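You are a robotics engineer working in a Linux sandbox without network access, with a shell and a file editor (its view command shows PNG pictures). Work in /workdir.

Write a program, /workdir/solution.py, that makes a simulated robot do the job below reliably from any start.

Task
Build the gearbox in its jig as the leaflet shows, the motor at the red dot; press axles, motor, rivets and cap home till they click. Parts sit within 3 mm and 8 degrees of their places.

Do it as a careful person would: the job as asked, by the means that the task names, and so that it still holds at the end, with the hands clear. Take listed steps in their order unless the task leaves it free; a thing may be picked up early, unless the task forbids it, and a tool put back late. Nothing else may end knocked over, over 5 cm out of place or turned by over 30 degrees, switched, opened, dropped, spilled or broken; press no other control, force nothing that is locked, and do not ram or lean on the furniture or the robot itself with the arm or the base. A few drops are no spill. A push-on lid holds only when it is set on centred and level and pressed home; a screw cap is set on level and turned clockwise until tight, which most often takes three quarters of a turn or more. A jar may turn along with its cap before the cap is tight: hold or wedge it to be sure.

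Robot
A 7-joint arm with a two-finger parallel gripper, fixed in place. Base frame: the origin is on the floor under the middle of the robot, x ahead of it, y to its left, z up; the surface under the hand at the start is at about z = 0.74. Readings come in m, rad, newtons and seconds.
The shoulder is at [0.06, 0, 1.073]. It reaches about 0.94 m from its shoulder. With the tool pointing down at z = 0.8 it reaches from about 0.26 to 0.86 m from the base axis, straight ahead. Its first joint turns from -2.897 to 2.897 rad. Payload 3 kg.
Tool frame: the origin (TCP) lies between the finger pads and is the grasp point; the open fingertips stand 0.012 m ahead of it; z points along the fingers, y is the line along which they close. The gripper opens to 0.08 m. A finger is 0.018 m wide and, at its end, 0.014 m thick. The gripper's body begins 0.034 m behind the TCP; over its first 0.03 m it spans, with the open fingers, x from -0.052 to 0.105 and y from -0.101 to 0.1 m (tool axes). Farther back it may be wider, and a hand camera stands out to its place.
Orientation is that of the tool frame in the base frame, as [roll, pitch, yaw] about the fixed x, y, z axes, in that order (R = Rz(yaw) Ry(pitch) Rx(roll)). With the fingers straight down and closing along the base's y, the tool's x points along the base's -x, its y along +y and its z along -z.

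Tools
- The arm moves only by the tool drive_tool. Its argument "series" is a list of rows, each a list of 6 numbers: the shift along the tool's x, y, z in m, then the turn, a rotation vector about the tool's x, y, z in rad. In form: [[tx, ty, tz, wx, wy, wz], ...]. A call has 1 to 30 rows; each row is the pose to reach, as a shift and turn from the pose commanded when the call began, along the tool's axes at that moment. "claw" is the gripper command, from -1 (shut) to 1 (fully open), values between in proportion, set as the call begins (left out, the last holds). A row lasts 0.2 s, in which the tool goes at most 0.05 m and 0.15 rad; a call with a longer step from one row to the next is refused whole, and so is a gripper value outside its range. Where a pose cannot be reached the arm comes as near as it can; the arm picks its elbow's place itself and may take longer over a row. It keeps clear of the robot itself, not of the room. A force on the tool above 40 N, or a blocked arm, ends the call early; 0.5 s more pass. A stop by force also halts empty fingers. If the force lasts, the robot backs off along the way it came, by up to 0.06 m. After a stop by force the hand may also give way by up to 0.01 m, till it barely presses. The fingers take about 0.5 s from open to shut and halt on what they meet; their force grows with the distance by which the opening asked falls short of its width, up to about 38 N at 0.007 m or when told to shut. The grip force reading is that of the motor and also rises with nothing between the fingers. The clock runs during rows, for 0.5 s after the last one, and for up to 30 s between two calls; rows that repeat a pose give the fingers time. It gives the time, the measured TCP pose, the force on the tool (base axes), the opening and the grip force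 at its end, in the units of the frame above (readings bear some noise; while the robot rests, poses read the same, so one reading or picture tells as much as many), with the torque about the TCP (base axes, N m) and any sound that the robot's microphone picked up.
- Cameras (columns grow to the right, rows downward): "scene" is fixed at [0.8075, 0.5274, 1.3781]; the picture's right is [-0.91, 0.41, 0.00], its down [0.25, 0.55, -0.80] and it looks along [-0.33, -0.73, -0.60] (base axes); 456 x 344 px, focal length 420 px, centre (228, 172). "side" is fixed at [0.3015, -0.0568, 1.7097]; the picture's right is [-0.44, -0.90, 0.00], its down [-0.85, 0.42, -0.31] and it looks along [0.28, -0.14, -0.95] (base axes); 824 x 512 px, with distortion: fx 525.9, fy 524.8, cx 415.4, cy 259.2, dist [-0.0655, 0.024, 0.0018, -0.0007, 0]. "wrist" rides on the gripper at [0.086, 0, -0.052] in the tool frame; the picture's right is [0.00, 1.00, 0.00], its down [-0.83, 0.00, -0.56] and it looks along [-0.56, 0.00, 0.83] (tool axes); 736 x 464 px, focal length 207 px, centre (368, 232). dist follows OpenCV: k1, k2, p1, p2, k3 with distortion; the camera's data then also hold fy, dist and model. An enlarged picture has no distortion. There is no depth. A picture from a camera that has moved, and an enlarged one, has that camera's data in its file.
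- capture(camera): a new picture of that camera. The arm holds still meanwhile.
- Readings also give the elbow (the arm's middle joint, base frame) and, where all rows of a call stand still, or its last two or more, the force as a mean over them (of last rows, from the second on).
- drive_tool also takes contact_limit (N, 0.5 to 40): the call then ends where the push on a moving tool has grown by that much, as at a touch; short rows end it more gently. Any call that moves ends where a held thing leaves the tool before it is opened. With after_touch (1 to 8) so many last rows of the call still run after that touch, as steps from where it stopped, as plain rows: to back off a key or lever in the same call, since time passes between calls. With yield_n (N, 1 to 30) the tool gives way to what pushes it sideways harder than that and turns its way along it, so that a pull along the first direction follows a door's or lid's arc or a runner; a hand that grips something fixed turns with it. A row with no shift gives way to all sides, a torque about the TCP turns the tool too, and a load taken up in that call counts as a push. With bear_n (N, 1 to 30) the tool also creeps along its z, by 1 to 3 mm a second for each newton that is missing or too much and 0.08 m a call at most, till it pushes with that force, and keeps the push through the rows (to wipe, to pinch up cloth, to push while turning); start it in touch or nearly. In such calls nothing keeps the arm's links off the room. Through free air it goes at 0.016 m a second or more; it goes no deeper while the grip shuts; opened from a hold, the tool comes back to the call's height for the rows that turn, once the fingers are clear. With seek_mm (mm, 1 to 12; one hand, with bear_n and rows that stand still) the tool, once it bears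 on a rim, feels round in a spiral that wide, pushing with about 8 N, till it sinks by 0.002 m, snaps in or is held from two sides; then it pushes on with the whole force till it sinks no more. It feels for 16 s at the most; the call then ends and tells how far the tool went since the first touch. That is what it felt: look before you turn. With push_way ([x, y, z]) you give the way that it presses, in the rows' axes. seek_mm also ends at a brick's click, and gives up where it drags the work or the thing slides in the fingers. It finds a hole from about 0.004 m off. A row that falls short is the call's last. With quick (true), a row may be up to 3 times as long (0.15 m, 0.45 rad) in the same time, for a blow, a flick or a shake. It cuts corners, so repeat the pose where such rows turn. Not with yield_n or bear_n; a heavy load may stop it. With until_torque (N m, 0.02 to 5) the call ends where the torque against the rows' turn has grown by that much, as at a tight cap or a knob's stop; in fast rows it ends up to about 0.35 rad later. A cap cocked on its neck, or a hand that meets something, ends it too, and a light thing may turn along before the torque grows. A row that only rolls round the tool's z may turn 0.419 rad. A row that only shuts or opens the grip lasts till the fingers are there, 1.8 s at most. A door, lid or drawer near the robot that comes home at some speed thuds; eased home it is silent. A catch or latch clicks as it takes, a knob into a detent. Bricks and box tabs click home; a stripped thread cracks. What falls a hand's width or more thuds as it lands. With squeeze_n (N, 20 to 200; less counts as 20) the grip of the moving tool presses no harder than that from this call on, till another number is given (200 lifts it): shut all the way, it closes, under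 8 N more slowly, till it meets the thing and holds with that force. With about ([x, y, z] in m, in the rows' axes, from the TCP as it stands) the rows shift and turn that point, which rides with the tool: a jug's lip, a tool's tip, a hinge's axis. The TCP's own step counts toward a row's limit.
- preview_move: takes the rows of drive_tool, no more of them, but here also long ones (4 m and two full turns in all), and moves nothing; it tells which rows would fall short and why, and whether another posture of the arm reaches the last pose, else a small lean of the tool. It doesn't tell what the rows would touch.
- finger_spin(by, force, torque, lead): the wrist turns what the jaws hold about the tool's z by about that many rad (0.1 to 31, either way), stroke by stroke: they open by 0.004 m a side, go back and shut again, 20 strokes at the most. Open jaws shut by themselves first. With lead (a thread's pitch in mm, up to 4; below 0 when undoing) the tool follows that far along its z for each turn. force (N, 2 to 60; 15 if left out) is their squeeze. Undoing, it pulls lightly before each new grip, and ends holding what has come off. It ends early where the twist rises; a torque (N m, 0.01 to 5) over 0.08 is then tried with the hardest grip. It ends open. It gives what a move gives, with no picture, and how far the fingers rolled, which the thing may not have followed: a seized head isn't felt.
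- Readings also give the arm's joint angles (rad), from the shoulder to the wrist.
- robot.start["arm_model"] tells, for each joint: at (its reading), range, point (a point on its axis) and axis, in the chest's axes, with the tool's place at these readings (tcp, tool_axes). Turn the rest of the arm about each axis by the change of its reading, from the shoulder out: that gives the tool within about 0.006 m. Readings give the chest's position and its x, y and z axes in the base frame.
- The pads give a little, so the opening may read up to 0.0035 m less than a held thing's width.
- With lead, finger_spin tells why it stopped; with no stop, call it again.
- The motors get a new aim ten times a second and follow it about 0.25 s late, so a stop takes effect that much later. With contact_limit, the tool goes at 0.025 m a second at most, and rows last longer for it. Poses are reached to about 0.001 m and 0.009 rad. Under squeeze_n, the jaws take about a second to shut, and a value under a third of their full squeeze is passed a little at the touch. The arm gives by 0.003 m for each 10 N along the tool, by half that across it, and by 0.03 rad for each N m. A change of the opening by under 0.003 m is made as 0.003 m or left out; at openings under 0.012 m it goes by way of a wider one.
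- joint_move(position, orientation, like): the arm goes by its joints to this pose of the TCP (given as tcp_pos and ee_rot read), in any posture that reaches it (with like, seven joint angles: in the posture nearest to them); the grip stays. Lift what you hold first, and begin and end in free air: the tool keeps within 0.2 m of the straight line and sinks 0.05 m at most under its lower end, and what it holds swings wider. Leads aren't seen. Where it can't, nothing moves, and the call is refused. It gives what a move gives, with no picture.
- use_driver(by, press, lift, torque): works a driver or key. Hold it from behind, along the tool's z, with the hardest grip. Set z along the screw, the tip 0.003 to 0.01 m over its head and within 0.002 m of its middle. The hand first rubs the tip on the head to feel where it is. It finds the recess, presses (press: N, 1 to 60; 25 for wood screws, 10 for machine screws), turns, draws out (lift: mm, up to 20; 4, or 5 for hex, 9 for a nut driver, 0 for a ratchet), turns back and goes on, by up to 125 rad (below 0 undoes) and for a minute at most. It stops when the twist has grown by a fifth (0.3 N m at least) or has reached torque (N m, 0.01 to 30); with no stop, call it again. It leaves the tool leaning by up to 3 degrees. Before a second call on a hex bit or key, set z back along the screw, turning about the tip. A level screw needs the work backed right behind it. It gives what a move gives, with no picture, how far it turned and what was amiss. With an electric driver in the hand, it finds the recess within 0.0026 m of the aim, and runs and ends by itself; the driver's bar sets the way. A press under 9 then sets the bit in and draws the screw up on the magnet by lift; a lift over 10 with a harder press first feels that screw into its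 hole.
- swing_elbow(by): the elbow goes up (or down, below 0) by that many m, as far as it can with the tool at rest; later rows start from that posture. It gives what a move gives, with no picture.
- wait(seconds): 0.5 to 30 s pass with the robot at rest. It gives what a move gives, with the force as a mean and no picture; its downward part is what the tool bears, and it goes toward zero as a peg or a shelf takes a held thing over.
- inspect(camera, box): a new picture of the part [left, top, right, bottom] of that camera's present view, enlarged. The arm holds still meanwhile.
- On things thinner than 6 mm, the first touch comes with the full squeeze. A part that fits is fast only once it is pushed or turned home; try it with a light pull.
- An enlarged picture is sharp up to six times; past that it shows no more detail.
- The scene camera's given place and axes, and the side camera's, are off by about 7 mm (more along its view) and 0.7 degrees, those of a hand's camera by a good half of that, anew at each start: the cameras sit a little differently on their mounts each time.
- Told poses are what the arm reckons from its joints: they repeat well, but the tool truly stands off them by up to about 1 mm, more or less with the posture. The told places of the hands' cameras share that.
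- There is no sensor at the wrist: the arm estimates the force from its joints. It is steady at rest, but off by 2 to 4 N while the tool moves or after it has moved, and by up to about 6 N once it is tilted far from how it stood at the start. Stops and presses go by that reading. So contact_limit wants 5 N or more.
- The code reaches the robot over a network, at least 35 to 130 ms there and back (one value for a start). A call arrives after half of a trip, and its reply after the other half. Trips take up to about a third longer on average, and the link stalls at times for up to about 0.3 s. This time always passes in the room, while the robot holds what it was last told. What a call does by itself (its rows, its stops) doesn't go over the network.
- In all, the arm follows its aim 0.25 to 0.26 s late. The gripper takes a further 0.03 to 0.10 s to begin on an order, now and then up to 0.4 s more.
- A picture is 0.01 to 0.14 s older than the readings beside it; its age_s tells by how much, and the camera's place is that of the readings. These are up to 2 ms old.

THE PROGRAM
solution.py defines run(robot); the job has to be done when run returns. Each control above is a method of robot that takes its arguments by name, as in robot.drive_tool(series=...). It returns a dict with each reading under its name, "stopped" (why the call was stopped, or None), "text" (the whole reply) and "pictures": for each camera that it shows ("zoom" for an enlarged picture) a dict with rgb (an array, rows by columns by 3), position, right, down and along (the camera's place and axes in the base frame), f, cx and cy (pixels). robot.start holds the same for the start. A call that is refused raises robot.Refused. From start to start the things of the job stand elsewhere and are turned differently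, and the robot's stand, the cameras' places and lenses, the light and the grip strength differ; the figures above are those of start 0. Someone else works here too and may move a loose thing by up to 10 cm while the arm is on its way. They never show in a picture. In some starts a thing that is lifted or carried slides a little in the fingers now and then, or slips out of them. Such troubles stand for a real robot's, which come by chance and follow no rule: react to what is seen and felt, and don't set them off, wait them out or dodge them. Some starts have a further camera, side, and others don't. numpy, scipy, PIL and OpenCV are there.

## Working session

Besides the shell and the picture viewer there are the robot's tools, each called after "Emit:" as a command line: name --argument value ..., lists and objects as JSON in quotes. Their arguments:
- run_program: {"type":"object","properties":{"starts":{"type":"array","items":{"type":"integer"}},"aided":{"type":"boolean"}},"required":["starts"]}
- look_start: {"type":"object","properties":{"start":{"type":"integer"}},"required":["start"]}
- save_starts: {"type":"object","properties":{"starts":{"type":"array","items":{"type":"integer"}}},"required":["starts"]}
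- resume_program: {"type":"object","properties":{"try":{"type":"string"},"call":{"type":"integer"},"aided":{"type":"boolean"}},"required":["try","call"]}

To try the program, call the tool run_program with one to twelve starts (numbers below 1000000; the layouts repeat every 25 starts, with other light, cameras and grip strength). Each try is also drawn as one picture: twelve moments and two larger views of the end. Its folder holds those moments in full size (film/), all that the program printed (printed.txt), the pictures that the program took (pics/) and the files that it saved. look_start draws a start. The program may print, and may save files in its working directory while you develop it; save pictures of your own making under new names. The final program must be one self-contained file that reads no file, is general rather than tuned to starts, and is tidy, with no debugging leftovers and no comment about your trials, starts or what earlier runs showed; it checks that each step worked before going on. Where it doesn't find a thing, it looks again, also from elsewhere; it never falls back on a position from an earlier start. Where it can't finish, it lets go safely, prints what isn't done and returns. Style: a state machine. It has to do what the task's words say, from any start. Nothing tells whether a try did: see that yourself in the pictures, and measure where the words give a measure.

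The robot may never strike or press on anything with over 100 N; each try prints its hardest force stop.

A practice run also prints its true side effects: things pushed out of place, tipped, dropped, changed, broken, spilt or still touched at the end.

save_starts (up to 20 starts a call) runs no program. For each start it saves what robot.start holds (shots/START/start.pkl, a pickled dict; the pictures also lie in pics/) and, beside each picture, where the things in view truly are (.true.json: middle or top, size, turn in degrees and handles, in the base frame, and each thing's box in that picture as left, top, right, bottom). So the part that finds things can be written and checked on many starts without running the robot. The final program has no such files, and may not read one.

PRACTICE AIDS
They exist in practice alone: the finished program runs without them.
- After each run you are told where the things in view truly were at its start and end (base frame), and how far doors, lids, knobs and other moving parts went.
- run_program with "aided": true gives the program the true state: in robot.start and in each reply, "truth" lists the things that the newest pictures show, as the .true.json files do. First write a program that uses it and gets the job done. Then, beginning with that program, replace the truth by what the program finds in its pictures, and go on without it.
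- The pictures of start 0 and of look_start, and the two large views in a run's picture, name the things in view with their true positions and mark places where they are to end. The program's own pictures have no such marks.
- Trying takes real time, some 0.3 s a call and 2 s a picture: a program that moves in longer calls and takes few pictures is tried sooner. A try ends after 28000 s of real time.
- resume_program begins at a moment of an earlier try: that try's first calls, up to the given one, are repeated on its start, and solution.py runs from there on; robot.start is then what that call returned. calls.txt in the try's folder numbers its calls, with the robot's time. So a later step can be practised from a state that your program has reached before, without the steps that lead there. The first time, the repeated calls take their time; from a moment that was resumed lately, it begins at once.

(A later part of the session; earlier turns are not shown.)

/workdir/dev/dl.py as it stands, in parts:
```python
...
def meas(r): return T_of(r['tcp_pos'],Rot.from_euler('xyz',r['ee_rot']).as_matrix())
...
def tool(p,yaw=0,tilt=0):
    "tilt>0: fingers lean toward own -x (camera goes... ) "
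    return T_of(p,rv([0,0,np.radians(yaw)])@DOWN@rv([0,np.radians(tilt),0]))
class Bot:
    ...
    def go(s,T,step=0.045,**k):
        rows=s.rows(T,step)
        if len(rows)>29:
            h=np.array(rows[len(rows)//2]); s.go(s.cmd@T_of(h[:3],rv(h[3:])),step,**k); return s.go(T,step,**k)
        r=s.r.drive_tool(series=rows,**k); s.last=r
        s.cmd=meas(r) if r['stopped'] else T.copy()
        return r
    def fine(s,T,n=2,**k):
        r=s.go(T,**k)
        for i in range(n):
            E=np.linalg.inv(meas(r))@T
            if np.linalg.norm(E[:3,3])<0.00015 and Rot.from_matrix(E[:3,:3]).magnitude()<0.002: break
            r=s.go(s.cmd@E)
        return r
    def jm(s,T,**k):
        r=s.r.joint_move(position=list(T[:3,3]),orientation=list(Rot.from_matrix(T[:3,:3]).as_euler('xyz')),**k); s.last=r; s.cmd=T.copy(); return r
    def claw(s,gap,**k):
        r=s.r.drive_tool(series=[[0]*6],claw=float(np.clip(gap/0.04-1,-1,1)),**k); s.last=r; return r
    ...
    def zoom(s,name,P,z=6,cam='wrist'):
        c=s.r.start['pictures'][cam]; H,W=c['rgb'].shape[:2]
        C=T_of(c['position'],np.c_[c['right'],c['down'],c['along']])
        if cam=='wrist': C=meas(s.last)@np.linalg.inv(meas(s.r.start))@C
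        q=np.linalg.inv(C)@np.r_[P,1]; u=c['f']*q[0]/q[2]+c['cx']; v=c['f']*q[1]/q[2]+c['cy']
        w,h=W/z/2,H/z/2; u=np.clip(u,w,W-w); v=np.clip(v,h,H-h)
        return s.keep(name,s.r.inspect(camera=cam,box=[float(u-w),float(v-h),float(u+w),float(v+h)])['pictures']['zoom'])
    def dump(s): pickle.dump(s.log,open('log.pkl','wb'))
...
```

View /workdir/m.png

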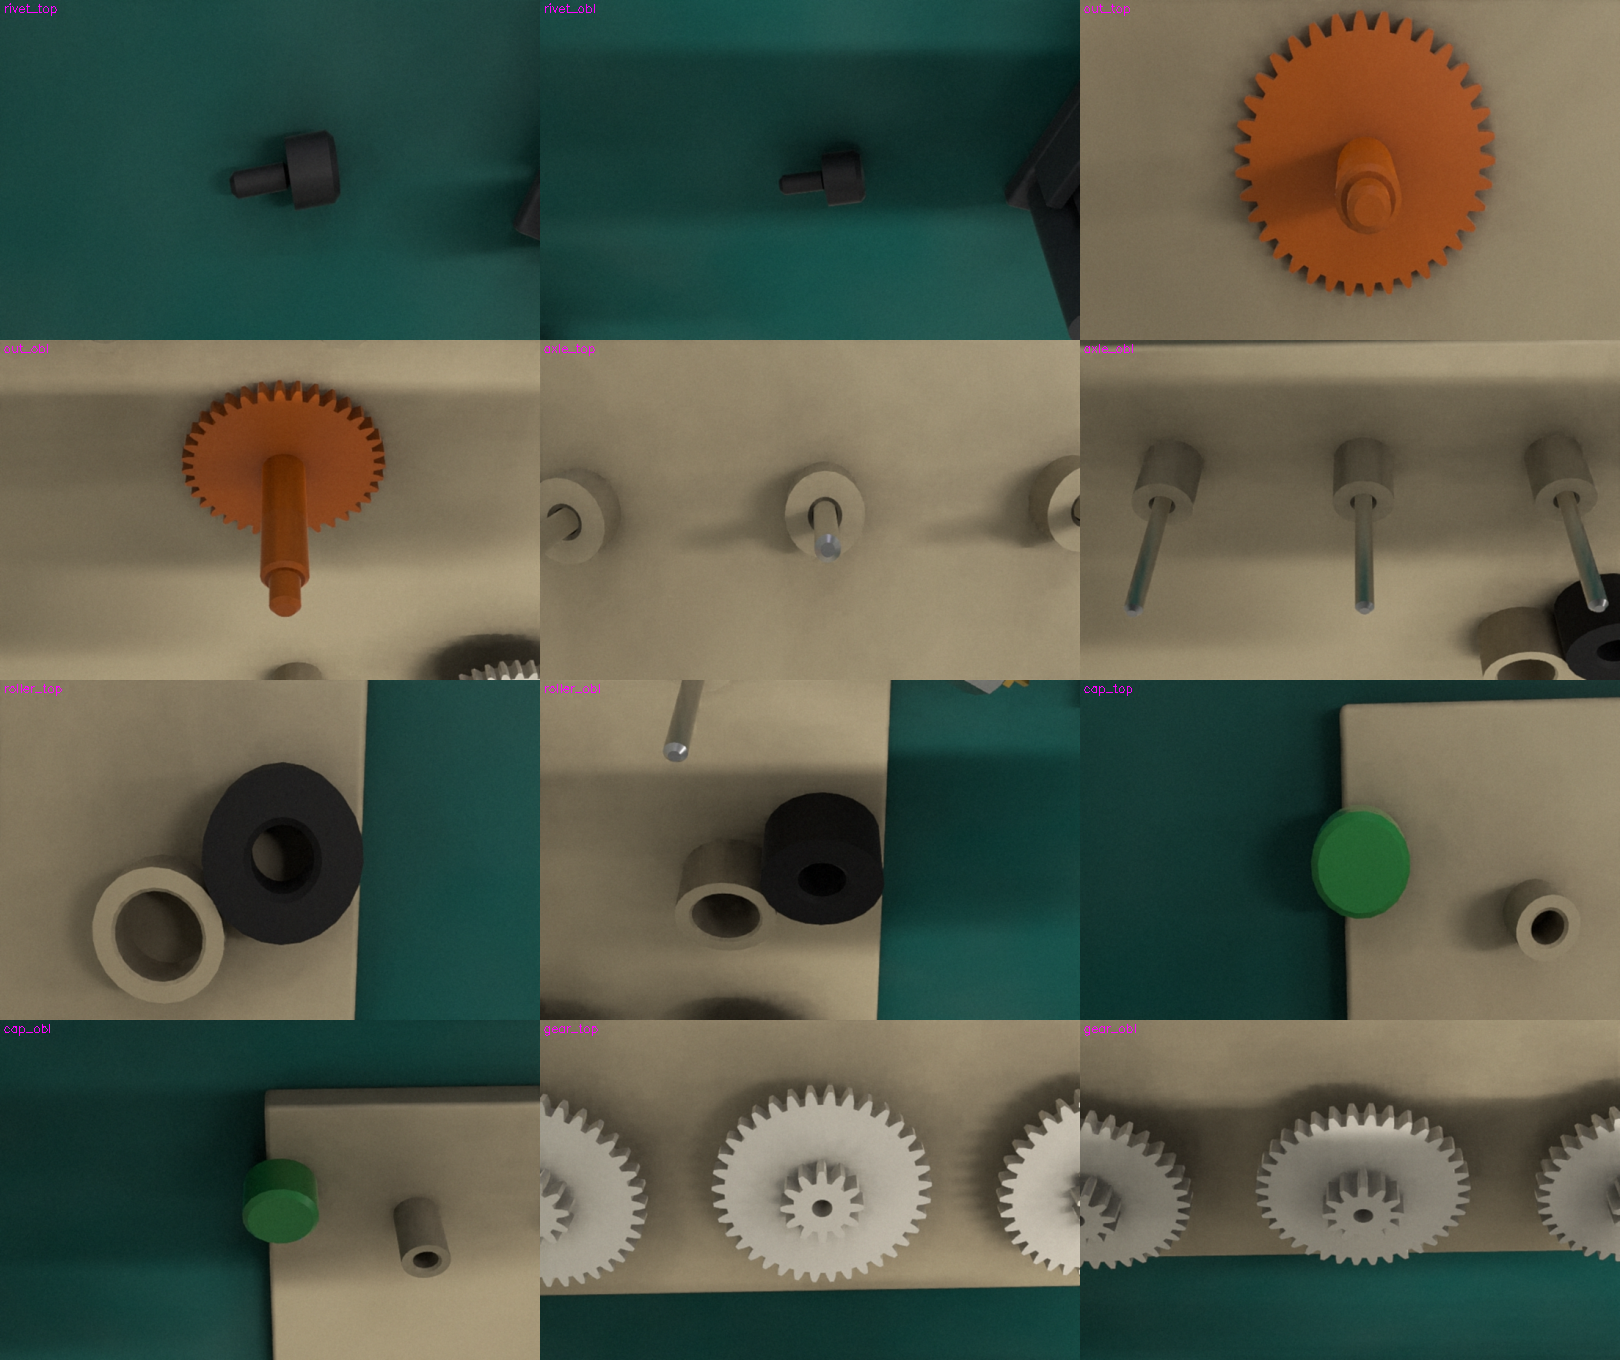

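```bash
cd /workdir; cat > solution.py <<'E'
import sys; sys.path.insert(0,'/workdir/dev')
from dl import *
import time
CAM=np.array([0.0865,0,-0.0525])
def view(P,dist,az,el,yaw=None,tilt=0):
    "camera at direction az/el from P"
    c=np.array(P)+dist*np.array([np.cos(np.radians(az))*np.cos(np.radians(el)),np.sin(np.radians(az))*np.cos(np.radians(el)),np.sin(np.radians(el))])
    T=tool([0,0,0],yaw,tilt); T[:3,3]=c-T[:3,:3]@CAM
    return T
def run(robot):
    b=Bot(robot); t0=time.time()
    b.go(tool([0.55,0.0,0.95]))
    def shot(nm,P,dist,az,el,yaw,tilt,z):
        T=view(P,dist,az,el,yaw,tilt)
        r=b.go(T); E=np.linalg.inv(T)@meas(r)
        r=b.fine(T); E2=np.linalg.inv(T)@meas(r)
        print(nm,np.round(E[:3,3]*1000,2),np.round(Rot.from_matrix(E[:3,:3]).as_rotvec()*1000,1),np.round(E2[:3,3]*1000,2),np.round(Rot.from_matrix(E2[:3,:3]).as_rotvec()*1000,1),r['stopped'],round(time.time()-t0))
        b.zoom(nm,P,z)
    J=[0.618,0.045,0.748]
    for i,(yaw,tilt,el) in enumerate([(0,0,70),(0,15,85),(45,0,70),(90,0,70),(135,0,65),(-45,0,70),(-90,0,70),(0,-15,55)]):
        shot(f'jig{i}',J,0.16,180+yaw,el,yaw,tilt,2.0 if abs(yaw)<50 else 1.6)
    C=[0.498,-0.107,0.75]
    for i,(yaw,tilt,el) in enumerate([(-20,10,85),(-20,-10,50),(70,0,60),(-110,0,60)]):
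        shot(f'case{i}',C,0.16,180+yaw,el,yaw,tilt,2.4 if abs(yaw)<50 else 2.0)
    Pl=[0.569,-0.345,0.752]
    for i,(yaw,tilt,el) in enumerate([(0,15,85),(0,-10,55),(-80,0,65),(70,0,65)]):
        shot(f'plate{i}',Pl,0.16,180+yaw,el,yaw,tilt,2.4 if abs(yaw)<50 else 2.0)
    B=[0.70,-0.23,0.746]
    for i,(yaw,tilt,el,dy) in enumerate([(0,10,80,0),(0,0,70,0.09),(0,0,70,-0.09),(0,-10,55,0),(-60,0,60,0),(60,0,60,0)]):
        shot(f'board{i}',np.add(B,[0,dy,0]),0.2,180+yaw,el,yaw,tilt,2.5 if dy else 1.6)
    b.go(tool([0.66,-0.2,0.84]))
    for g in [0.08,0.06,0.04,0.02,0.0]:
        b.claw(g); b.last=robot.wait(seconds=0.5); print(g,b.last['finger_gap'],b.last['finger_force'])
        b.zoom(f'fing{int(g*1000)}',meas(b.last)[:3,3],2.6 if g>0.03 else 5)
    b.dump()
E
```

```text
(no output)
```

Emit:
run_program --starts '[0]'

```text
start 0: the program ran to its end; ended at 193 s after 127 calls; force stops 0; side effects: none; picture: runs/008_start0/film.png
truly, at the start (base frame, m): grey gear case middle [0.498, -0.107, 0.757], turned 71.0 degrees; white gear middle [0.76, -0.104, 0.758], turned -89.0 degrees; white gear middle [0.761, -0.154, 0.758], turned -89.0 degrees; white gear middle [0.762, -0.204, 0.758], turned -89.0 degrees; orange output gear middle [0.688, -0.258, 0.762], turned -163.0 degrees; long red sleeve middle [0.619, -0.008, 0.756], turned -57.0 degrees; middle yellow sleeve middle [0.729, -0.353, 0.752], turned -143.0 degrees; short blue sleeve middle [0.755, -0.36, 0.75], turned -95.0 degrees; blue top plate middle [0.569, -0.345, 0.75], turned -91.0 degrees; black feed roller middle [0.693, -0.087, 0.752], turned -121.0 degrees; small motor middle [0.643, -0.067, 0.751], turned 91.0 degrees; black push rivet middle [0.493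, -0.217, 0.745], turned -80.0 degrees; black push rivet middle [0.812, -0.291, 0.745], turned -42.0 degrees; black push rivet middle [0.586, -0.424, 0.745], turned -89.0 degrees; black push rivet middle [0.407, -0.381, 0.745], turned -155.0 degrees; green shaft cap middle [0.643, -0.383, 0.75], turned -6.0 degrees
truly, at the end (base frame, m): grey gear case middle [0.498, -0.107, 0.757], turned 71.0 degrees; white gear middle [0.76, -0.104, 0.758], turned -89.0 degrees; white gear middle [0.761, -0.154, 0.758], turned -89.0 degrees; white gear middle [0.762, -0.204, 0.758], turned -89.0 degrees; orange output gear middle [0.688, -0.258, 0.762], turned -163.0 degrees; long red sleeve middle [0.619, -0.008, 0.756], turned -57.0 degrees; middle yellow sleeve middle [0.729, -0.353, 0.752], turned -143.0 degrees; short blue sleeve middle [0.755, -0.36, 0.75], turned -95.0 degrees; blue top plate middle [0.569, -0.345, 0.75], turned -91.0 degrees; black feed roller middle [0.693, -0.087, 0.752], turned -121.0 degrees; steel axle middle [0.647, -0.105, 0.762], turned -89.0 degrees; steel axle middle [0.647, -0.141, 0.762], turned -89.0 degrees; steel axle middle [0.648, -0.177, 0.762], turned -89.0 degrees; steel axle middle [0.649, -0.213, 0.762], turned -89.0 degrees; small motor middle [0.643, -0.067, 0.751], turned 91.0 degrees; black push rivet middle [0.493, -0.217, 0.745], turned -80.0 degrees
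jig0 [ 0.48 -0.5  -0.75] [-0.4 -2.  -0.6] [ 0.38 -0.2   0.15] [-0.4 -2.  -0.6] None 4
jig1 [ 0.4  -0.1  -0.63] [ 1.   1.2 -1.5] [ 0.09 -0.3   0.12] [-1.2 -1.8 -1.5] None 6
jig2 [ 0.17  0.07 -0.25] [-0.6  5.  -2.2] [ 0.31 -0.35  0.45] [-5.6 -3.  -7.2] None 9
jig3 [-0.02  0.   -0.65] [1.6 5.  2.2] [ 0.68  0.1  -0.65] [ 5.6 -4.   3.2] None 12
jig4 [ 0.71  0.49 -0.69] [ 5.6 -0.  -0.4] [0.43 0.07 0.11] [ 5.6 -0.  -5.4] None 15
jig5 [16.57  0.07  2.05] [   3.5   -2.8 1014.2] [16.57  0.07  1.95] [ 2.5000e+00 -1.0000e+00  1.0142e+03] None 20
jig6 [53.68 51.9   5.75] [   8.7  -10.5 3048.7] [4.48 3.5  0.65] [ -4.1   3.5 245.8] None 26
jig7 [-53.02 -28.5   21.7 ] [ -716.6   -12.8 -2655.3] [-0.14 -1.   -0.02] [-5.3  3.8 -6.4] None 30
case0 [-139.83  348.63  -19.51] [  474.3    -5.8 -2712.1] [0.36 0.7  1.15] [-1.   5.5 -3.4] None 35
case1 [-257.12  297.3    50.3 ] [ -441.8    34.2 -2514.1] [-1.   -0.27  0.57] [-0.5  3.5  0.5] None 40
case2 [-274.38 -229.05    4.76] [  -46.4    10.8 -2668.8] [-273.38 -227.18    4.96] [  -47.5     9.8 -2642.7] None 44
case3 [113.95 265.67   4.06] [ 2.9200e+01 -4.0000e-01 -1.6773e+03] [-0.1   0.59  0.46] [ 5.6 -2.  -5.3] None 48
plate0 [-54.24 292.2   -8.85] [-510.8 -186.6 2849.7] [-0.54  0.2   0.16] [ 3.7  3.2 -0.4] None 53
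plate1 [-146.34  281.4    40.61] [ 683.3 -103.3 2577. ] [ 0.17 -0.1  -0.35] [3.7 8.5 0.6] None 58
plate2 [286.39 193.8   15.01] [ -57.8 -247.4 2651.1] [97.59 66.17  4.61] [-25.  -80.  903.2] None 63
plate3 [ -57.79 -173.22    7.51] [ -104.8   -14.  -2371. ] [ 0.26 -0.88 -0.29] [-3.6  3.  -1.9] None 67
board0 [165.16 -55.1   27.03] [  369.     95.8 -2352.3] [-0.34  0.5  -0.12] [ 0.5 -1.5 -0.4] None 71
board1 [ 189.2  -225.6    -8.96] [  -51.5    97.6 -2379.2] [0.4  0.2  0.34] [-1.6 -5.  -1.6] None 75
board2 [65.8  83.7   5.84] [  -50.9    92.1 -2374.3] [ 0.8  -0.8  -0.46] [-5.6 -2.  -3.6] None 80
board3 [ 60.46 -98.4  -12.34] [ -462.8    88.9 -2331.5] [-0.29  0.1  -0.41] [ 2.6 -0.5 -5.5] None 84
board4 [ -47.09 -135.21   -2.89] [   55.8    94.9 -2375.2] [-0.47 -0.56 -0.89] [-3.6  0.  -4.6] None 88
board5 [99.22 32.84  0.21] [ -104.6     2.7 -2373. ] [83.3  28.06 -1.29] [  -91.2     3.9 -2017.6] None 93
0.08 0.0799 0.0
0.06 0.0598 0.1
0.04 0.0401 0.1
0.02 0.0201 0.0
0.0 0.0 29.4
```

```bash
cd /workdir; cat > solution.py <<'E'
import sys; sys.path.insert(0,'/workdir/dev')
from dl import *
def run(robot):
    b=Bot(robot)
    def err(r,T):
        M=meas(r); return str(np.round((M[:3,3]-T[:3,3])*1000,1))+str(np.round(Rot.from_matrix(M[:3,:3]@T[:3,:3].T).as_rotvec()*1000,0))+' t=%.1f'%r['time']+' F='+str(r['force'])
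    T=tool([0.62,0.0,0.85],45)
    print('go',err(b.go(T),T))
    for i in range(2): print('wait',err(robot.wait(seconds=1),T))
    for i in range(2): print('still',err(robot.drive_tool(series=[[0]*6]*3),T))
    for d in ([0.3,0,0],[0,0.3,0],[0,0,-0.3]):
        for i in range(4):
            T=T.copy(); T[:3,3]+=np.array(d)/1000
            print('step',d,err(b.go(T),T))
    for k in range(4):
        U=T.copy(); U[2,3]+=0.03; U[:2,3]+=np.random.randn(2)*0.02; b.go(U); U=T.copy(); U[2,3]+=0.01; print('up  ',err(b.go(U),U))
        print('down',err(b.go(T,step=0.002 if k<2 else 0.01),T))
    for k in range(3):
        U=T.copy(); U[:3,3]+=np.random.randn(3)*0.01; b.go(U)
        rows=b.rows(T); rows+= [rows[-1]]*4; r=robot.drive_tool(series=rows); b.cmd=T
        print('hold',err(r,T))
    r=robot.drive_tool(series=[[0,0,0,0,0,0.4*(i+1)] for i in range(9)]); print(r['text'], r['stopped'], list(r))
    r=robot.drive_tool(series=[[0,0,0,0,0,-0.1]]); print(r['joint angles'])
    r=robot.preview_move(series=[[0,0.5,0,0,0,0],[0.0,1.5,0,0,0,0]]); print(r)
E
```

```text
(no output)
```

Emit:
run_program --starts '[17]'

```text
start 17: the program ran to its end; ended at 46 s after 38 calls; force stops 0; side effects: none; picture: runs/009_start17/film.png
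truly, at the start (base frame, m): grey gear case middle [0.447, -0.056, 0.757], turned 13.0 degrees; white gear middle [0.776, -0.068, 0.758], turned -89.0 degrees; white gear middle [0.777, -0.118, 0.758], turned -89.0 degrees; white gear middle [0.778, -0.168, 0.758], turned -89.0 degrees; orange output gear middle [0.781, -0.32, 0.762], turned 151.0 degrees; long red sleeve middle [0.688, -0.191, 0.754], turned 39.0 degrees; middle yellow sleeve middle [0.645, -0.281, 0.752], turned -14.0 degrees; blue top plate middle [0.575, -0.255, 0.75], turned -92.0 degrees; black feed roller middle [0.471, -0.304, 0.746], turned 167.0 degrees; small motor middle [0.611, -0.084, 0.748], turned 77.0 degrees; black push rivet middle [0.616, -0.2, 0.745], turned 17.0 degrees; black push rivet middle [0.473, -0.24, 0.745], turned -104.0 degrees; black push rivet middle [0.858, -0.371, 0.745], turned -79.0 degrees; black push rivet middle [0.449, 0.107, 0.745], turned 150.0 degrees; green shaft cap middle [0.704, -0.368, 0.744], turned 49.0 degrees; plate rest middle [0.575, -0.255, 0.744], turned -92.0 degrees
truly, at the end (base frame, m): grey gear case middle [0.447, -0.056, 0.757], turned 13.0 degrees; white gear middle [0.776, -0.068, 0.758], turned -89.0 degrees; white gear middle [0.777, -0.118, 0.758], turned -89.0 degrees; white gear middle [0.778, -0.168, 0.758], turned -89.0 degrees; orange output gear middle [0.781, -0.32, 0.762], turned 151.0 degrees; long red sleeve middle [0.688, -0.191, 0.754], turned 39.0 degrees; middle yellow sleeve middle [0.645, -0.281, 0.752], turned -14.0 degrees; short blue sleeve middle [0.694, -0.156, 0.75], turned 49.0 degrees; blue top plate middle [0.575, -0.255, 0.75], turned -92.0 degrees; black feed roller middle [0.471, -0.304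, 0.746], turned 167.0 degrees; steel axle middle [0.663, -0.069, 0.762], turned -89.0 degrees; steel axle middle [0.664, -0.105, 0.762], turned -89.0 degrees; steel axle middle [0.664, -0.141, 0.762], turned -89.0 degrees; steel axle middle [0.665, -0.177, 0.762], turned -89.0 degrees; small motor middle [0.611, -0.084, 0.748], turned 77.0 degrees; black push rivet middle [0.616, -0.2, 0.745], turned 17.0 degrees
 1.0, -0.5]
step [0.3, 0, 0] [-0.4  0.6 -0.3][4. 4. 0.] t=11.7 F=[0.1, 1.0, -1.0]
step [0.3, 0, 0] [-0.8  0.7 -0.3][4. 4. 0.] t=12.6 F=[0.3, 1.3, -1.0]
step [0.3, 0, 0] [-0.6 -0.3 -0.3][4. 4. 0.] t=13.4 F=[0.3, 1.5, -0.5]
step [0, 0.3, 0] [-0.7 -0.6 -0.3][4. 4. 0.] t=14.4 F=[0.5, 1.6, -0.5]
step [0, 0.3, 0] [-0.9 -0.1 -0.3][3. 3. 0.] t=15.2 F=[0.0, 1.4, -0.8]
step [0, 0.3, 0] [ 0.2 -0.2 -0.5][4. 4. 0.] t=16.0 F=[-0.2, 1.9, -1.0]
step [0, 0.3, 0] [ 0.2 -0.5 -0.5][4. 4. 0.] t=16.9 F=[0.0, 1.6, -1.1]
step [0, 0, -0.3] [ 0.2 -0.5 -0.2][4. 4. 0.] t=17.7 F=[0.1, 1.8, -1.0]
step [0, 0, -0.3] [-0.1 -0.2 -0.9][4. 4. 0.] t=18.6 F=[0.1, 1.6, -0.6]
step [0, 0, -0.3] [-0.1 -0.2 -0.5][4. 4. 0.] t=19.4 F=[0.1, 1.6, -0.7]
step [0, 0, -0.3] [-0.1 -0.2 -0.2][4. 4. 0.] t=20.3 F=[0.1, 1.5, -0.7]
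up   [-0.5 -0.9 -0.4][ 3.  3. -2.] t=21.9 F=[-0.8, 0.6, -0.1]
down [-1.   0.3 -0.1][4. 4. 0.] t=23.8 F=[0.0, 0.7, 0.0]
up   [-0.7 -0.6 -0.2][ 3.  3. -2.] t=25.4 F=[0.5, -0.2, -0.2]
down [-0.9 -0.1 -0.3][ 4.  4. -2.] t=27.3 F=[0.1, 1.0, -0.5]
up   [-0.3 -0.7  0.1][ 3.  3. -2.] t=29.0 F=[0.2, 0.1, 2.2]
down [-0.8 -0.5 -0.2][ 4.  4. -2.] t=30.1 F=[1.0, 0.5, 0.2]
up   [-0.9  0.2 -0.1][ 3.  3. -2.] t=31.9 F=[1.1, 1.5, 0.8]
down [-0.8  0.4  0.1][4. 4. 0.] t=32.9 F=[0.6, 1.7, 0.2]
hold [-0.3 -0.3 -0.2][4. 4. 0.] t=35.4 F=[-1.8, 1.1, 0.5]
hold [-0.5  0.2 -0.6][4. 4. 0.] t=37.9 F=[1.9, 0.2, 0.3]
hold [-0.4 -0.4 -0.7][4. 4. 0.] t=40.3 F=[1.1, 0.9, 0.9]
time: 44.0
tcp_pos: [0.6203, 0.0002, 0.8484]
ee_rot: [-3.138, -0.002, 0.332]
force: [-0.3, 1.9, 2.2]
ft_torque: [-0.34, -0.1, 0.12]
finger_gap: 0.0801
finger_force: 0.1
joint angles: [1.206, 1.108, -1.307, 2.082, 1.265, 1.138, 2.065]
elbow: [0.2391, 0.2449, 1.1951]
joints allow a turn about the tool's z of: [0.0, -6.283]
chest position: [-0.0001, 0.0001, 1.073]
chest axes: [[1.0, 0.0, 0.0], [0.0, 1.0, 0.0], [0.0, 0.0, 1.0]] None ['stopped', 'text', 'time', 'tcp_pos', 'ee_rot', 'force', 'ft_torque', 'finger_gap', 'finger_force', 'joint angles', 'elbow', "joints allow a turn about the tool's z of", 'chest position', 'chest axes', 'pictures']
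[1.203, 1.098, -1.3, 2.08, 1.255, 1.129, 1.977]
{'stopped': None, 'text': 'would fall short: row 1, 2 (row 1: joint 7 at its end (1 is at the shoulder); short by 0.107 m and 0.0 rad; no clear posture reaches the last pose from here)', 'would fall short': 'row 1, 2 (row 1: joint 7 at its end (1 is at the shoulder); short by 0.107 m and 0.0 rad; no clear posture reaches the last pose from here)', 'pictures': {}}
```

```bash
cd /workdir; cat $(ls -d runs/*|tail -1)/printed.txt | head -28
```

```text
go [-0.3 -0.9  0. ][4. 4. 0.] t=3.5 F=[0.2, 0.7, -0.4]
wait [-0.3 -0.9 -0.1][4. 4. 0.] t=5.2 F=[0.0, 0.8, -0.1]
wait [-0.4 -0.9 -0.1][4. 4. 0.] t=6.8 F=[0.1, 0.8, -0.2]
still [-0.8  0.3 -0.3][3. 3. 0.] t=8.8 F=[0.3, 1.1, -0.5]
still [-0.8  0.2 -0.3][4. 4. 0.] t=10.1 F=[0.3, 1.0, -0.6]
step [0.3, 0, 0] [-1.1  0.2 -0.3][4. 4. 0.] t=10.9 F=[0.2, 1.0, -0.5]
step [0.3, 0, 0] [-0.4  0.6 -0.3][4. 4. 0.] t=11.7 F=[0.1, 1.0, -1.0]
step [0.3, 0, 0] [-0.8  0.7 -0.3][4. 4. 0.] t=12.6 F=[0.3, 1.3, -1.0]
step [0.3, 0, 0] [-0.6 -0.3 -0.3][4. 4. 0.] t=13.4 F=[0.3, 1.5, -0.5]
step [0, 0.3, 0] [-0.7 -0.6 -0.3][4. 4. 0.] t=14.4 F=[0.5, 1.6, -0.5]
step [0, 0.3, 0] [-0.9 -0.1 -0.3][3. 3. 0.] t=15.2 F=[0.0, 1.4, -0.8]
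step [0, 0.3, 0] [ 0.2 -0.2 -0.5][4. 4. 0.] t=16.0 F=[-0.2, 1.9, -1.0]
step [0, 0.3, 0] [ 0.2 -0.5 -0.5][4. 4. 0.] t=16.9 F=[0.0, 1.6, -1.1]
step [0, 0, -0.3] [ 0.2 -0.5 -0.2][4. 4. 0.] t=17.7 F=[0.1, 1.8, -1.0]
step [0, 0, -0.3] [-0.1 -0.2 -0.9][4. 4. 0.] t=18.6 F=[0.1, 1.6, -0.6]
step [0, 0, -0.3] [-0.1 -0.2 -0.5][4. 4. 0.] t=19.4 F=[0.1, 1.6, -0.7]
step [0, 0, -0.3] [-0.1 -0.2 -0.2][4. 4. 0.] t=20.3 F=[0.1, 1.5, -0.7]
up   [-0.5 -0.9 -0.4][ 3.  3. -2.] t=21.9 F=[-0.8, 0.6, -0.1]
down [-1.   0.3 -0.1][4. 4. 0.] t=23.8 F=[0.0, 0.7, 0.0]
up   [-0.7 -0.6 -0.2][ 3.  3. -2.] t=25.4 F=[0.5, -0.2, -0.2]
down [-0.9 -0.1 -0.3][ 4.  4. -2.] t=27.3 F=[0.1, 1.0, -0.5]
up   [-0.3 -0.7  0.1][ 3.  3. -2.] t=29.0 F=[0.2, 0.1, 2.2]
down [-0.8 -0.5 -0.2][ 4.  4. -2.] t=30.1 F=[1.0, 0.5, 0.2]
up   [-0.9  0.2 -0.1][ 3.  3. -2.] t=31.9 F=[1.1, 1.5, 0.8]
down [-0.8  0.4  0.1][4. 4. 0.] t=32.9 F=[0.6, 1.7, 0.2]
hold [-0.3 -0.3 -0.2][4. 4. 0.] t=35.4 F=[-1.8, 1.1, 0.5]
hold [-0.5  0.2 -0.6][4. 4. 0.] t=37.9 F=[1.9, 0.2, 0.3]
hold [-0.4 -0.4 -0.7][4. 4. 0.] t=40.3 F=[1.1, 0.9, 0.9]
```

```bash
cd /workdir; cat > solution.py <<'E'
import sys; sys.path.insert(0,'/workdir/dev')
from dl import *
def run(robot):
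    b=Bot(robot)
    def err(r,T):
        M=meas(r); return str(np.round((M[:3,3]-T[:3,3])*1000,1))+str(np.round(Rot.from_matrix(M[:3,:3]@T[:3,:3].T).as_rotvec()*1000,0))+str(r['joint angles'])
    for yaw in (0,45,-90):
        T=tool([0.62,0.0,0.85],yaw)
        print('jm',err(b.jm(T,like=[0,0.3,0,2.1,0,0.8,-np.radians(yaw)]),T))
        for i in range(3): print('still',err(robot.drive_tool(series=[[0]*6]*1),T))
        for i in range(3): print('still30',err(robot.drive_tool(series=[[0]*6]*30),T))
        for k in range(2):
            U=T.copy(); U[2,3]+=0.01; print('up  ',err(b.go(U),U))
            print('down',err(b.go(T,step=0.002),T))
        r=b.last
        for k in range(5):
            E=T[:3,3]-meas(r)[:3,3]; U=b.cmd.copy(); U[:3,3]+=0.8*E
            r=b.go(U); print('corr',err(r,T))
E
```

```text
(no output)
```

Emit:
run_program --starts '[17]'

```text
start 17: the program ran to its end; ended at 106 s after 48 calls; force stops 0; side effects: none; picture: runs/010_start17/film.png
truly, at the start (base frame, m): grey gear case middle [0.447, -0.056, 0.757], turned 13.0 degrees; white gear middle [0.776, -0.068, 0.758], turned -89.0 degrees; white gear middle [0.777, -0.118, 0.758], turned -89.0 degrees; white gear middle [0.778, -0.168, 0.758], turned -89.0 degrees; orange output gear middle [0.781, -0.32, 0.762], turned 151.0 degrees; long red sleeve middle [0.688, -0.191, 0.754], turned 39.0 degrees; middle yellow sleeve middle [0.645, -0.281, 0.752], turned -14.0 degrees; blue top plate middle [0.575, -0.255, 0.75], turned -92.0 degrees; black feed roller middle [0.471, -0.304, 0.746], turned 167.0 degrees; small motor middle [0.611, -0.084, 0.748], turned 77.0 degrees; black push rivet middle [0.616, -0.2, 0.745], turned 17.0 degrees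; black push rivet middle [0.473, -0.24, 0.745], turned -104.0 degrees; black push rivet middle [0.858, -0.371, 0.745], turned -79.0 degrees; black push rivet middle [0.449, 0.107, 0.745], turned 150.0 degrees; green shaft cap middle [0.704, -0.368, 0.744], turned 49.0 degrees; plate rest middle [0.575, -0.255, 0.744], turned -92.0 degrees
truly, at the end (base frame, m): grey gear case middle [0.447, -0.056, 0.757], turned 13.0 degrees; white gear middle [0.776, -0.068, 0.758], turned -89.0 degrees; white gear middle [0.777, -0.118, 0.758], turned -89.0 degrees; white gear middle [0.778, -0.168, 0.758], turned -89.0 degrees; orange output gear middle [0.781, -0.32, 0.762], turned 151.0 degrees; long red sleeve middle [0.688, -0.191, 0.754], turned 39.0 degrees; middle yellow sleeve middle [0.645, -0.281, 0.752], turned -14.0 degrees; short blue sleeve middle [0.694, -0.156, 0.75], turned 49.0 degrees; blue top plate middle [0.575, -0.255, 0.75], turned -92.0 degrees; black feed roller middle [0.471, -0.304, 0.746], turned 167.0 degrees; steel axle middle [0.663, -0.069, 0.762], turned -89.0 degrees; steel axle middle [0.664, -0.105, 0.762], turned -89.0 degrees; steel axle middle [0.664, -0.141, 0.762], turned -89.0 degrees; steel axle middle [0.665, -0.177, 0.762], turned -89.0 degrees; small motor middle [0.611, -0.084, 0.748], turned 77.0 degrees; black push rivet middle [0.616, -0.2, 0.745], turned 17.0 degrees
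.183, 0.134, 0.581, -0.88]
still [-0.2 -0.   0.3][3. 3. 0.][0.192, 0.391, -0.188, 2.183, 0.134, 0.581, -0.88]
still [-0.2 -0.   0.3][3. 3. 0.][0.192, 0.391, -0.188, 2.183, 0.134, 0.581, -0.88]
still30 [-0.2 -0.   0.3][3. 3. 0.][0.192, 0.391, -0.188, 2.183, 0.134, 0.581, -0.88]
still30 [-0.2 -0.   0.3][3. 3. 0.][0.192, 0.391, -0.188, 2.183, 0.134, 0.581, -0.88]
still30 [-0.2 -0.   0.3][3. 3. 0.][0.192, 0.391, -0.188, 2.183, 0.134, 0.581, -0.88]
up   [-0.3 -0.4  0.2][3. 3. 2.][0.195, 0.37, -0.192, 2.185, 0.126, 0.6, -0.874]
down [-0.1 -0.2  0.2][3. 3. 0.][0.19, 0.391, -0.187, 2.182, 0.133, 0.581, -0.88]
up   [-0.1 -0.  -0.2][2. 2. 2.][0.194, 0.37, -0.19, 2.183, 0.124, 0.6, -0.874]
down [ 0.2 -0.3  0.1][3. 3. 0.][0.188, 0.391, -0.185, 2.182, 0.133, 0.581, -0.878]
corr [ 0.1 -0.2  0.2][3. 3. 0.][0.188, 0.391, -0.185, 2.182, 0.131, 0.581, -0.878]
corr [-0.4  0.9  0.1][3. 3. 0.][0.19, 0.389, -0.183, 2.183, 0.131, 0.581, -0.876]
corr [ 0.2 -0.  -0.9][3. 3. 0.][0.188, 0.393, -0.183, 2.182, 0.133, 0.579, -0.88]
corr [-0.1 -0.1  0.3][3. 3. 0.][0.188, 0.391, -0.183, 2.182, 0.131, 0.581, -0.878]
corr [-0.1 -0.1  0.2][3. 3. 0.][0.188, 0.391, -0.183, 2.182, 0.131, 0.581, -0.878]
jm [-0.2 -0.4  0. ][2. 1. 1.][0.239, 0.394, -0.234, 2.183, 0.166, 0.579, 1.454]
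still [-0.2 -0.3  0. ][2. 0. 3.][0.239, 0.394, -0.232, 2.183, 0.166, 0.579, 1.452]
still [-0.2 -0.3  0. ][2. 0. 3.][0.239, 0.394, -0.232, 2.183, 0.166, 0.579, 1.452]
still [-0.2 -0.4  0. ][2. 0. 3.][0.239, 0.394, -0.232, 2.183, 0.166, 0.579, 1.452]
still30 [-0.2 -0.3  0. ][2. 0. 3.][0.239, 0.394, -0.232, 2.183, 0.166, 0.579, 1.452]
still30 [-0.2 -0.3  0. ][2. 0. 3.][0.239, 0.394, -0.232, 2.183, 0.166, 0.579, 1.452]
still30 [-0.2 -0.3  0. ][2. 0. 3.][0.239, 0.394, -0.232, 2.183, 0.166, 0.579, 1.452]
up   [-0.3 -0.5 -0.2][2. 0. 3.][0.243, 0.372, -0.239, 2.185, 0.155, 0.6, 1.457]
down [ 0.1 -0.4  0.5][2. 0. 3.][0.239, 0.394, -0.234, 2.183, 0.166, 0.581, 1.452]
up   [-0.5  0.1 -0.3][2. 0. 3.][0.244, 0.372, -0.239, 2.187, 0.155, 0.599, 1.459]
down [-0.1 -0.1 -0.2][2. 0. 3.][0.239, 0.394, -0.234, 2.183, 0.166, 0.579, 1.452]
corr [-0.1 -0.1  0. ][2. 0. 3.][0.239, 0.394, -0.234, 2.183, 0.166, 0.579, 1.452]
corr [-0.1 -0.1  0. ][2. 0. 3.][0.239, 0.394, -0.234, 2.183, 0.166, 0.579, 1.452]
corr [0.8 0.3 0.2][2. 0. 3.][0.239, 0.396, -0.234, 2.18, 0.166, 0.581, 1.454]
corr [ 0.  -0.2 -0.1][2. 0. 3.][0.239, 0.394, -0.234, 2.183, 0.166, 0.579, 1.452]
corr [ 0.  -0.2 -0.1][2. 0. 3.][0.239, 0.394, -0.234, 2.183, 0.166, 0.579, 1.452]
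```

```bash
cd /workdir; cat $(ls -d runs/*|tail -1)/printed.txt | head -24
```

```text
jm [ 0.4 -0.9  0.6][ 2. -0. -2.][0.195, 0.391, -0.192, 2.182, 0.138, 0.579, -0.096]
still [0.1 0.  0.2][ 2. -0. -2.][0.197, 0.391, -0.192, 2.183, 0.138, 0.578, -0.094]
still [0.2 0.  0.2][ 2. -0. -2.][0.197, 0.391, -0.192, 2.183, 0.138, 0.578, -0.094]
still [0.1 0.  0.2][ 2. -0. -2.][0.197, 0.391, -0.192, 2.183, 0.138, 0.578, -0.094]
still30 [0.1 0.  0.2][ 2. -0. -2.][0.197, 0.391, -0.192, 2.183, 0.138, 0.578, -0.094]
still30 [0.1 0.  0.2][ 2. -0. -2.][0.197, 0.391, -0.192, 2.183, 0.138, 0.578, -0.094]
still30 [0.1 0.  0.2][ 2. -0. -2.][0.197, 0.391, -0.192, 2.183, 0.138, 0.578, -0.094]
up   [-0.1 -0.1  0. ][ 2. -0. -2.][0.201, 0.368, -0.197, 2.185, 0.129, 0.597, -0.089]
down [-0.1  0.2 -0.3][ 2. -0. -2.][0.197, 0.391, -0.19, 2.185, 0.138, 0.578, -0.094]
up   [-0.3  0.4 -0.1][ 2. -0. -2.][0.201, 0.368, -0.195, 2.187, 0.127, 0.597, -0.087]
down [0.2 0.2 0. ][ 2. -0. -2.][0.195, 0.391, -0.19, 2.183, 0.136, 0.578, -0.094]
corr [ 0.1  0.2 -0.1][ 2. -0. -2.][0.195, 0.391, -0.19, 2.183, 0.136, 0.578, -0.093]
corr [ 0.2  0.2 -0.1][ 2. -0. -2.][0.195, 0.391, -0.19, 2.183, 0.136, 0.578, -0.093]
corr [-0.9 -0.5  0.2][ 2. -0. -2.][0.195, 0.389, -0.19, 2.187, 0.136, 0.576, -0.094]
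corr [0.1 0.2 0.3][ 2. -0. -2.][0.195, 0.391, -0.19, 2.183, 0.136, 0.578, -0.093]
corr [0.  0.2 0.2][ 2. -0. -2.][0.195, 0.391, -0.19, 2.183, 0.136, 0.578, -0.093]
jm [-0.2 -0.1  0.3][3. 3. 4.][0.192, 0.391, -0.188, 2.183, 0.134, 0.581, -0.883]
still [-0.2 -0.   0.3][3. 3. 0.][0.192, 0.391, -0.188, 2.183, 0.134, 0.581, -0.88]
still [-0.2 -0.   0.3][3. 3. 0.][0.192, 0.391, -0.188, 2.183, 0.134, 0.581, -0.88]
still [-0.2 -0.   0.3][3. 3. 0.][0.192, 0.391, -0.188, 2.183, 0.134, 0.581, -0.88]
still30 [-0.2 -0.   0.3][3. 3. 0.][0.192, 0.391, -0.188, 2.183, 0.134, 0.581, -0.88]
still30 [-0.2 -0.   0.3][3. 3. 0.][0.192, 0.391, -0.188, 2.183, 0.134, 0.581, -0.88]
still30 [-0.2 -0.   0.3][3. 3. 0.][0.192, 0.391, -0.188, 2.183, 0.134, 0.581, -0.88]
up   [-0.3 -0.4  0.2][3. 3. 2.][0.195, 0.37, -0.192, 2.185, 0.126, 0.6, -0.874]
```

```bash
cd /workdir; cat > solution.py <<'E'
import sys; sys.path.insert(0,'/workdir/dev')
from dl import *
def run(robot):
    b=Bot(robot)
    def err(r,T):
        M=meas(r); return str(np.round((M[:3,3]-T[:3,3])*1000,1))+str(np.round(np.degrees(r['joint angles']),1))
    T=tool([0.62,0.0,0.85],0)
    b.jm(T,like=[0,0.3,0,2.1,0,0.8,0]); robot.drive_tool(series=[[0]*6]*10)
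    U=T.copy()
    for i in range(14):
        U=U.copy();U[1,3]+=0.00015; print(round((i+1)*0.15,2),err(b.go(U),T))
    for i in range(10):
        U=U.copy();U[2,3]-=0.0002; print(round((i+1)*0.2,2),err(b.go(U),U))
    for i in range(4):
        U=U.copy();U[2,3]-=0.003; r=b.go(U,contact_limit=8); print('cl',err(r,U), err(robot.drive_tool(series=[[0]*6]),U)[:18])
E
```

```text
(no output)
```

Emit:
run_program --starts '[17]'

```text
start 17: the program ran to its end; ended at 33 s after 34 calls; force stops 0; side effects: none; picture: runs/011_start17/film.png
truly, at the start (base frame, m): grey gear case middle [0.447, -0.056, 0.757], turned 13.0 degrees; white gear middle [0.776, -0.068, 0.758], turned -89.0 degrees; white gear middle [0.777, -0.118, 0.758], turned -89.0 degrees; white gear middle [0.778, -0.168, 0.758], turned -89.0 degrees; orange output gear middle [0.781, -0.32, 0.762], turned 151.0 degrees; long red sleeve middle [0.688, -0.191, 0.754], turned 39.0 degrees; middle yellow sleeve middle [0.645, -0.281, 0.752], turned -14.0 degrees; blue top plate middle [0.575, -0.255, 0.75], turned -92.0 degrees; black feed roller middle [0.471, -0.304, 0.746], turned 167.0 degrees; small motor middle [0.611, -0.084, 0.748], turned 77.0 degrees; black push rivet middle [0.616, -0.2, 0.745], turned 17.0 degrees; black push rivet middle [0.473, -0.24, 0.745], turned -104.0 degrees; black push rivet middle [0.858, -0.371, 0.745], turned -79.0 degrees; black push rivet middle [0.449, 0.107, 0.745], turned 150.0 degrees; green shaft cap middle [0.704, -0.368, 0.744], turned 49.0 degrees; plate rest middle [0.575, -0.255, 0.744], turned -92.0 degrees
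truly, at the end (base frame, m): grey gear case middle [0.447, -0.056, 0.757], turned 13.0 degrees; white gear middle [0.776, -0.068, 0.758], turned -89.0 degrees; white gear middle [0.777, -0.118, 0.758], turned -89.0 degrees; white gear middle [0.778, -0.168, 0.758], turned -89.0 degrees; orange output gear middle [0.781, -0.32, 0.762], turned 151.0 degrees; long red sleeve middle [0.688, -0.191, 0.754], turned 39.0 degrees; middle yellow sleeve middle [0.645, -0.281, 0.752], turned -14.0 degrees; short blue sleeve middle [0.694, -0.156, 0.75], turned 49.0 degrees; blue top plate middle [0.575, -0.255, 0.75], turned -92.0 degrees; black feed roller middle [0.471, -0.304, 0.746], turned 167.0 degrees; steel axle middle [0.663, -0.069, 0.762], turned -89.0 degrees; steel axle middle [0.664, -0.105, 0.762], turned -89.0 degrees; steel axle middle [0.664, -0.141, 0.762], turned -89.0 degrees; steel axle middle [0.665, -0.177, 0.762], turned -89.0 degrees; small motor middle [0.611, -0.084, 0.748], turned 77.0 degrees; black push rivet middle [0.616, -0.2, 0.745], turned 17.0 degrees
0.15 [-0.1  0.3  0.5][ 10.8  22.3 -10.5 125.1   7.1  33.3  -5. ]
0.3 [-0.2  0.3  0.4][ 10.8  22.3 -10.5 125.1   7.1  33.3  -5. ]
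0.45 [-0.2  0.3  0.5][ 10.8  22.3 -10.5 125.1   7.1  33.3  -5. ]
0.6 [-0.2  0.3  0.5][ 10.8  22.3 -10.5 125.1   7.1  33.3  -5. ]
0.75 [-0.2  0.3  0.4][ 10.8  22.3 -10.5 125.1   7.1  33.3  -5. ]
0.9 [-0.2  0.3  0.5][ 10.8  22.3 -10.5 125.1   7.1  33.3  -5. ]
1.05 [-0.2  0.3  0.5][ 10.8  22.3 -10.5 125.1   7.1  33.3  -5. ]
1.2 [-0.2  0.3  0.5][ 10.8  22.3 -10.5 125.1   7.1  33.3  -5. ]
1.35 [-0.6  1.3  0.4][ 10.9  22.3 -10.5 125.2   7.1  33.2  -4.9]
1.5 [-0.6  1.2  0.5][ 10.9  22.3 -10.5 125.2   7.1  33.2  -4.9]
1.65 [-0.6  1.2  0.4][ 10.9  22.3 -10.5 125.2   7.1  33.2  -4.9]
1.8 [-0.6  1.2  0.4][ 10.9  22.3 -10.5 125.2   7.1  33.2  -4.9]
1.95 [-0.6  1.2  0.4][ 10.9  22.3 -10.5 125.2   7.1  33.2  -4.9]
2.1 [-0.3  1.3  0.6][ 10.9  22.3 -10.5 125.1   7.1  33.2  -4.8]
0.2 [ 0.5 -0.5  0.6][ 10.9  22.4 -10.4 125.    7.1  33.3  -4.8]
0.4 [ 0.3 -0.3 -0.4][ 10.9  22.5 -10.4 125.    7.2  33.2  -4.8]
0.6 [ 0.3 -0.3 -0.1][ 10.9  22.5 -10.4 125.    7.2  33.2  -4.8]
0.8 [ 0.3 -0.3 -0. ][ 10.9  22.5 -10.4 125.    7.2  33.2  -4.8]
1.0 [ 0.3 -0.3  0.3][ 10.9  22.5 -10.4 125.    7.2  33.2  -4.8]
1.2 [ 0.3 -0.3  0.5][ 10.9  22.5 -10.4 125.    7.2  33.2  -4.8]
1.4 [ 0.3 -0.3 -0.5][ 10.9  22.7 -10.4 125.    7.2  33.1  -4.9]
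1.6 [ 0.3 -0.3 -0.1][ 10.9  22.7 -10.4 125.    7.2  33.1  -4.9]
1.8 [ 0.3 -0.3 -0. ][ 10.9  22.7 -10.4 125.    7.2  33.1  -4.9]
2.0 [ 0.3 -0.3  0.2][ 10.9  22.7 -10.4 125.    7.2  33.1  -4.9]
cl [ 0.4 -0.4 -0.3][ 10.8  23.1 -10.3 124.9   7.3  32.6  -5. ] [ 0.4 -0.4 -0.1][ 
cl [ 0.6 -0.5  0.5][ 10.7  23.4 -10.2 124.9   7.4  32.4  -5. ] [ 0.5 -0.5  0.5][ 
cl [ 0.6 -0.6  0.5][ 10.6  23.8 -10.1 124.9   7.6  32.   -5.1] [ 0.4 -0.6  0.5][ 
cl [ 0.5 -0.4 -0.2][ 10.6  24.2 -10.  124.8   7.7  31.7  -5.2] [ 0.5 -0.4 -0.2][
```

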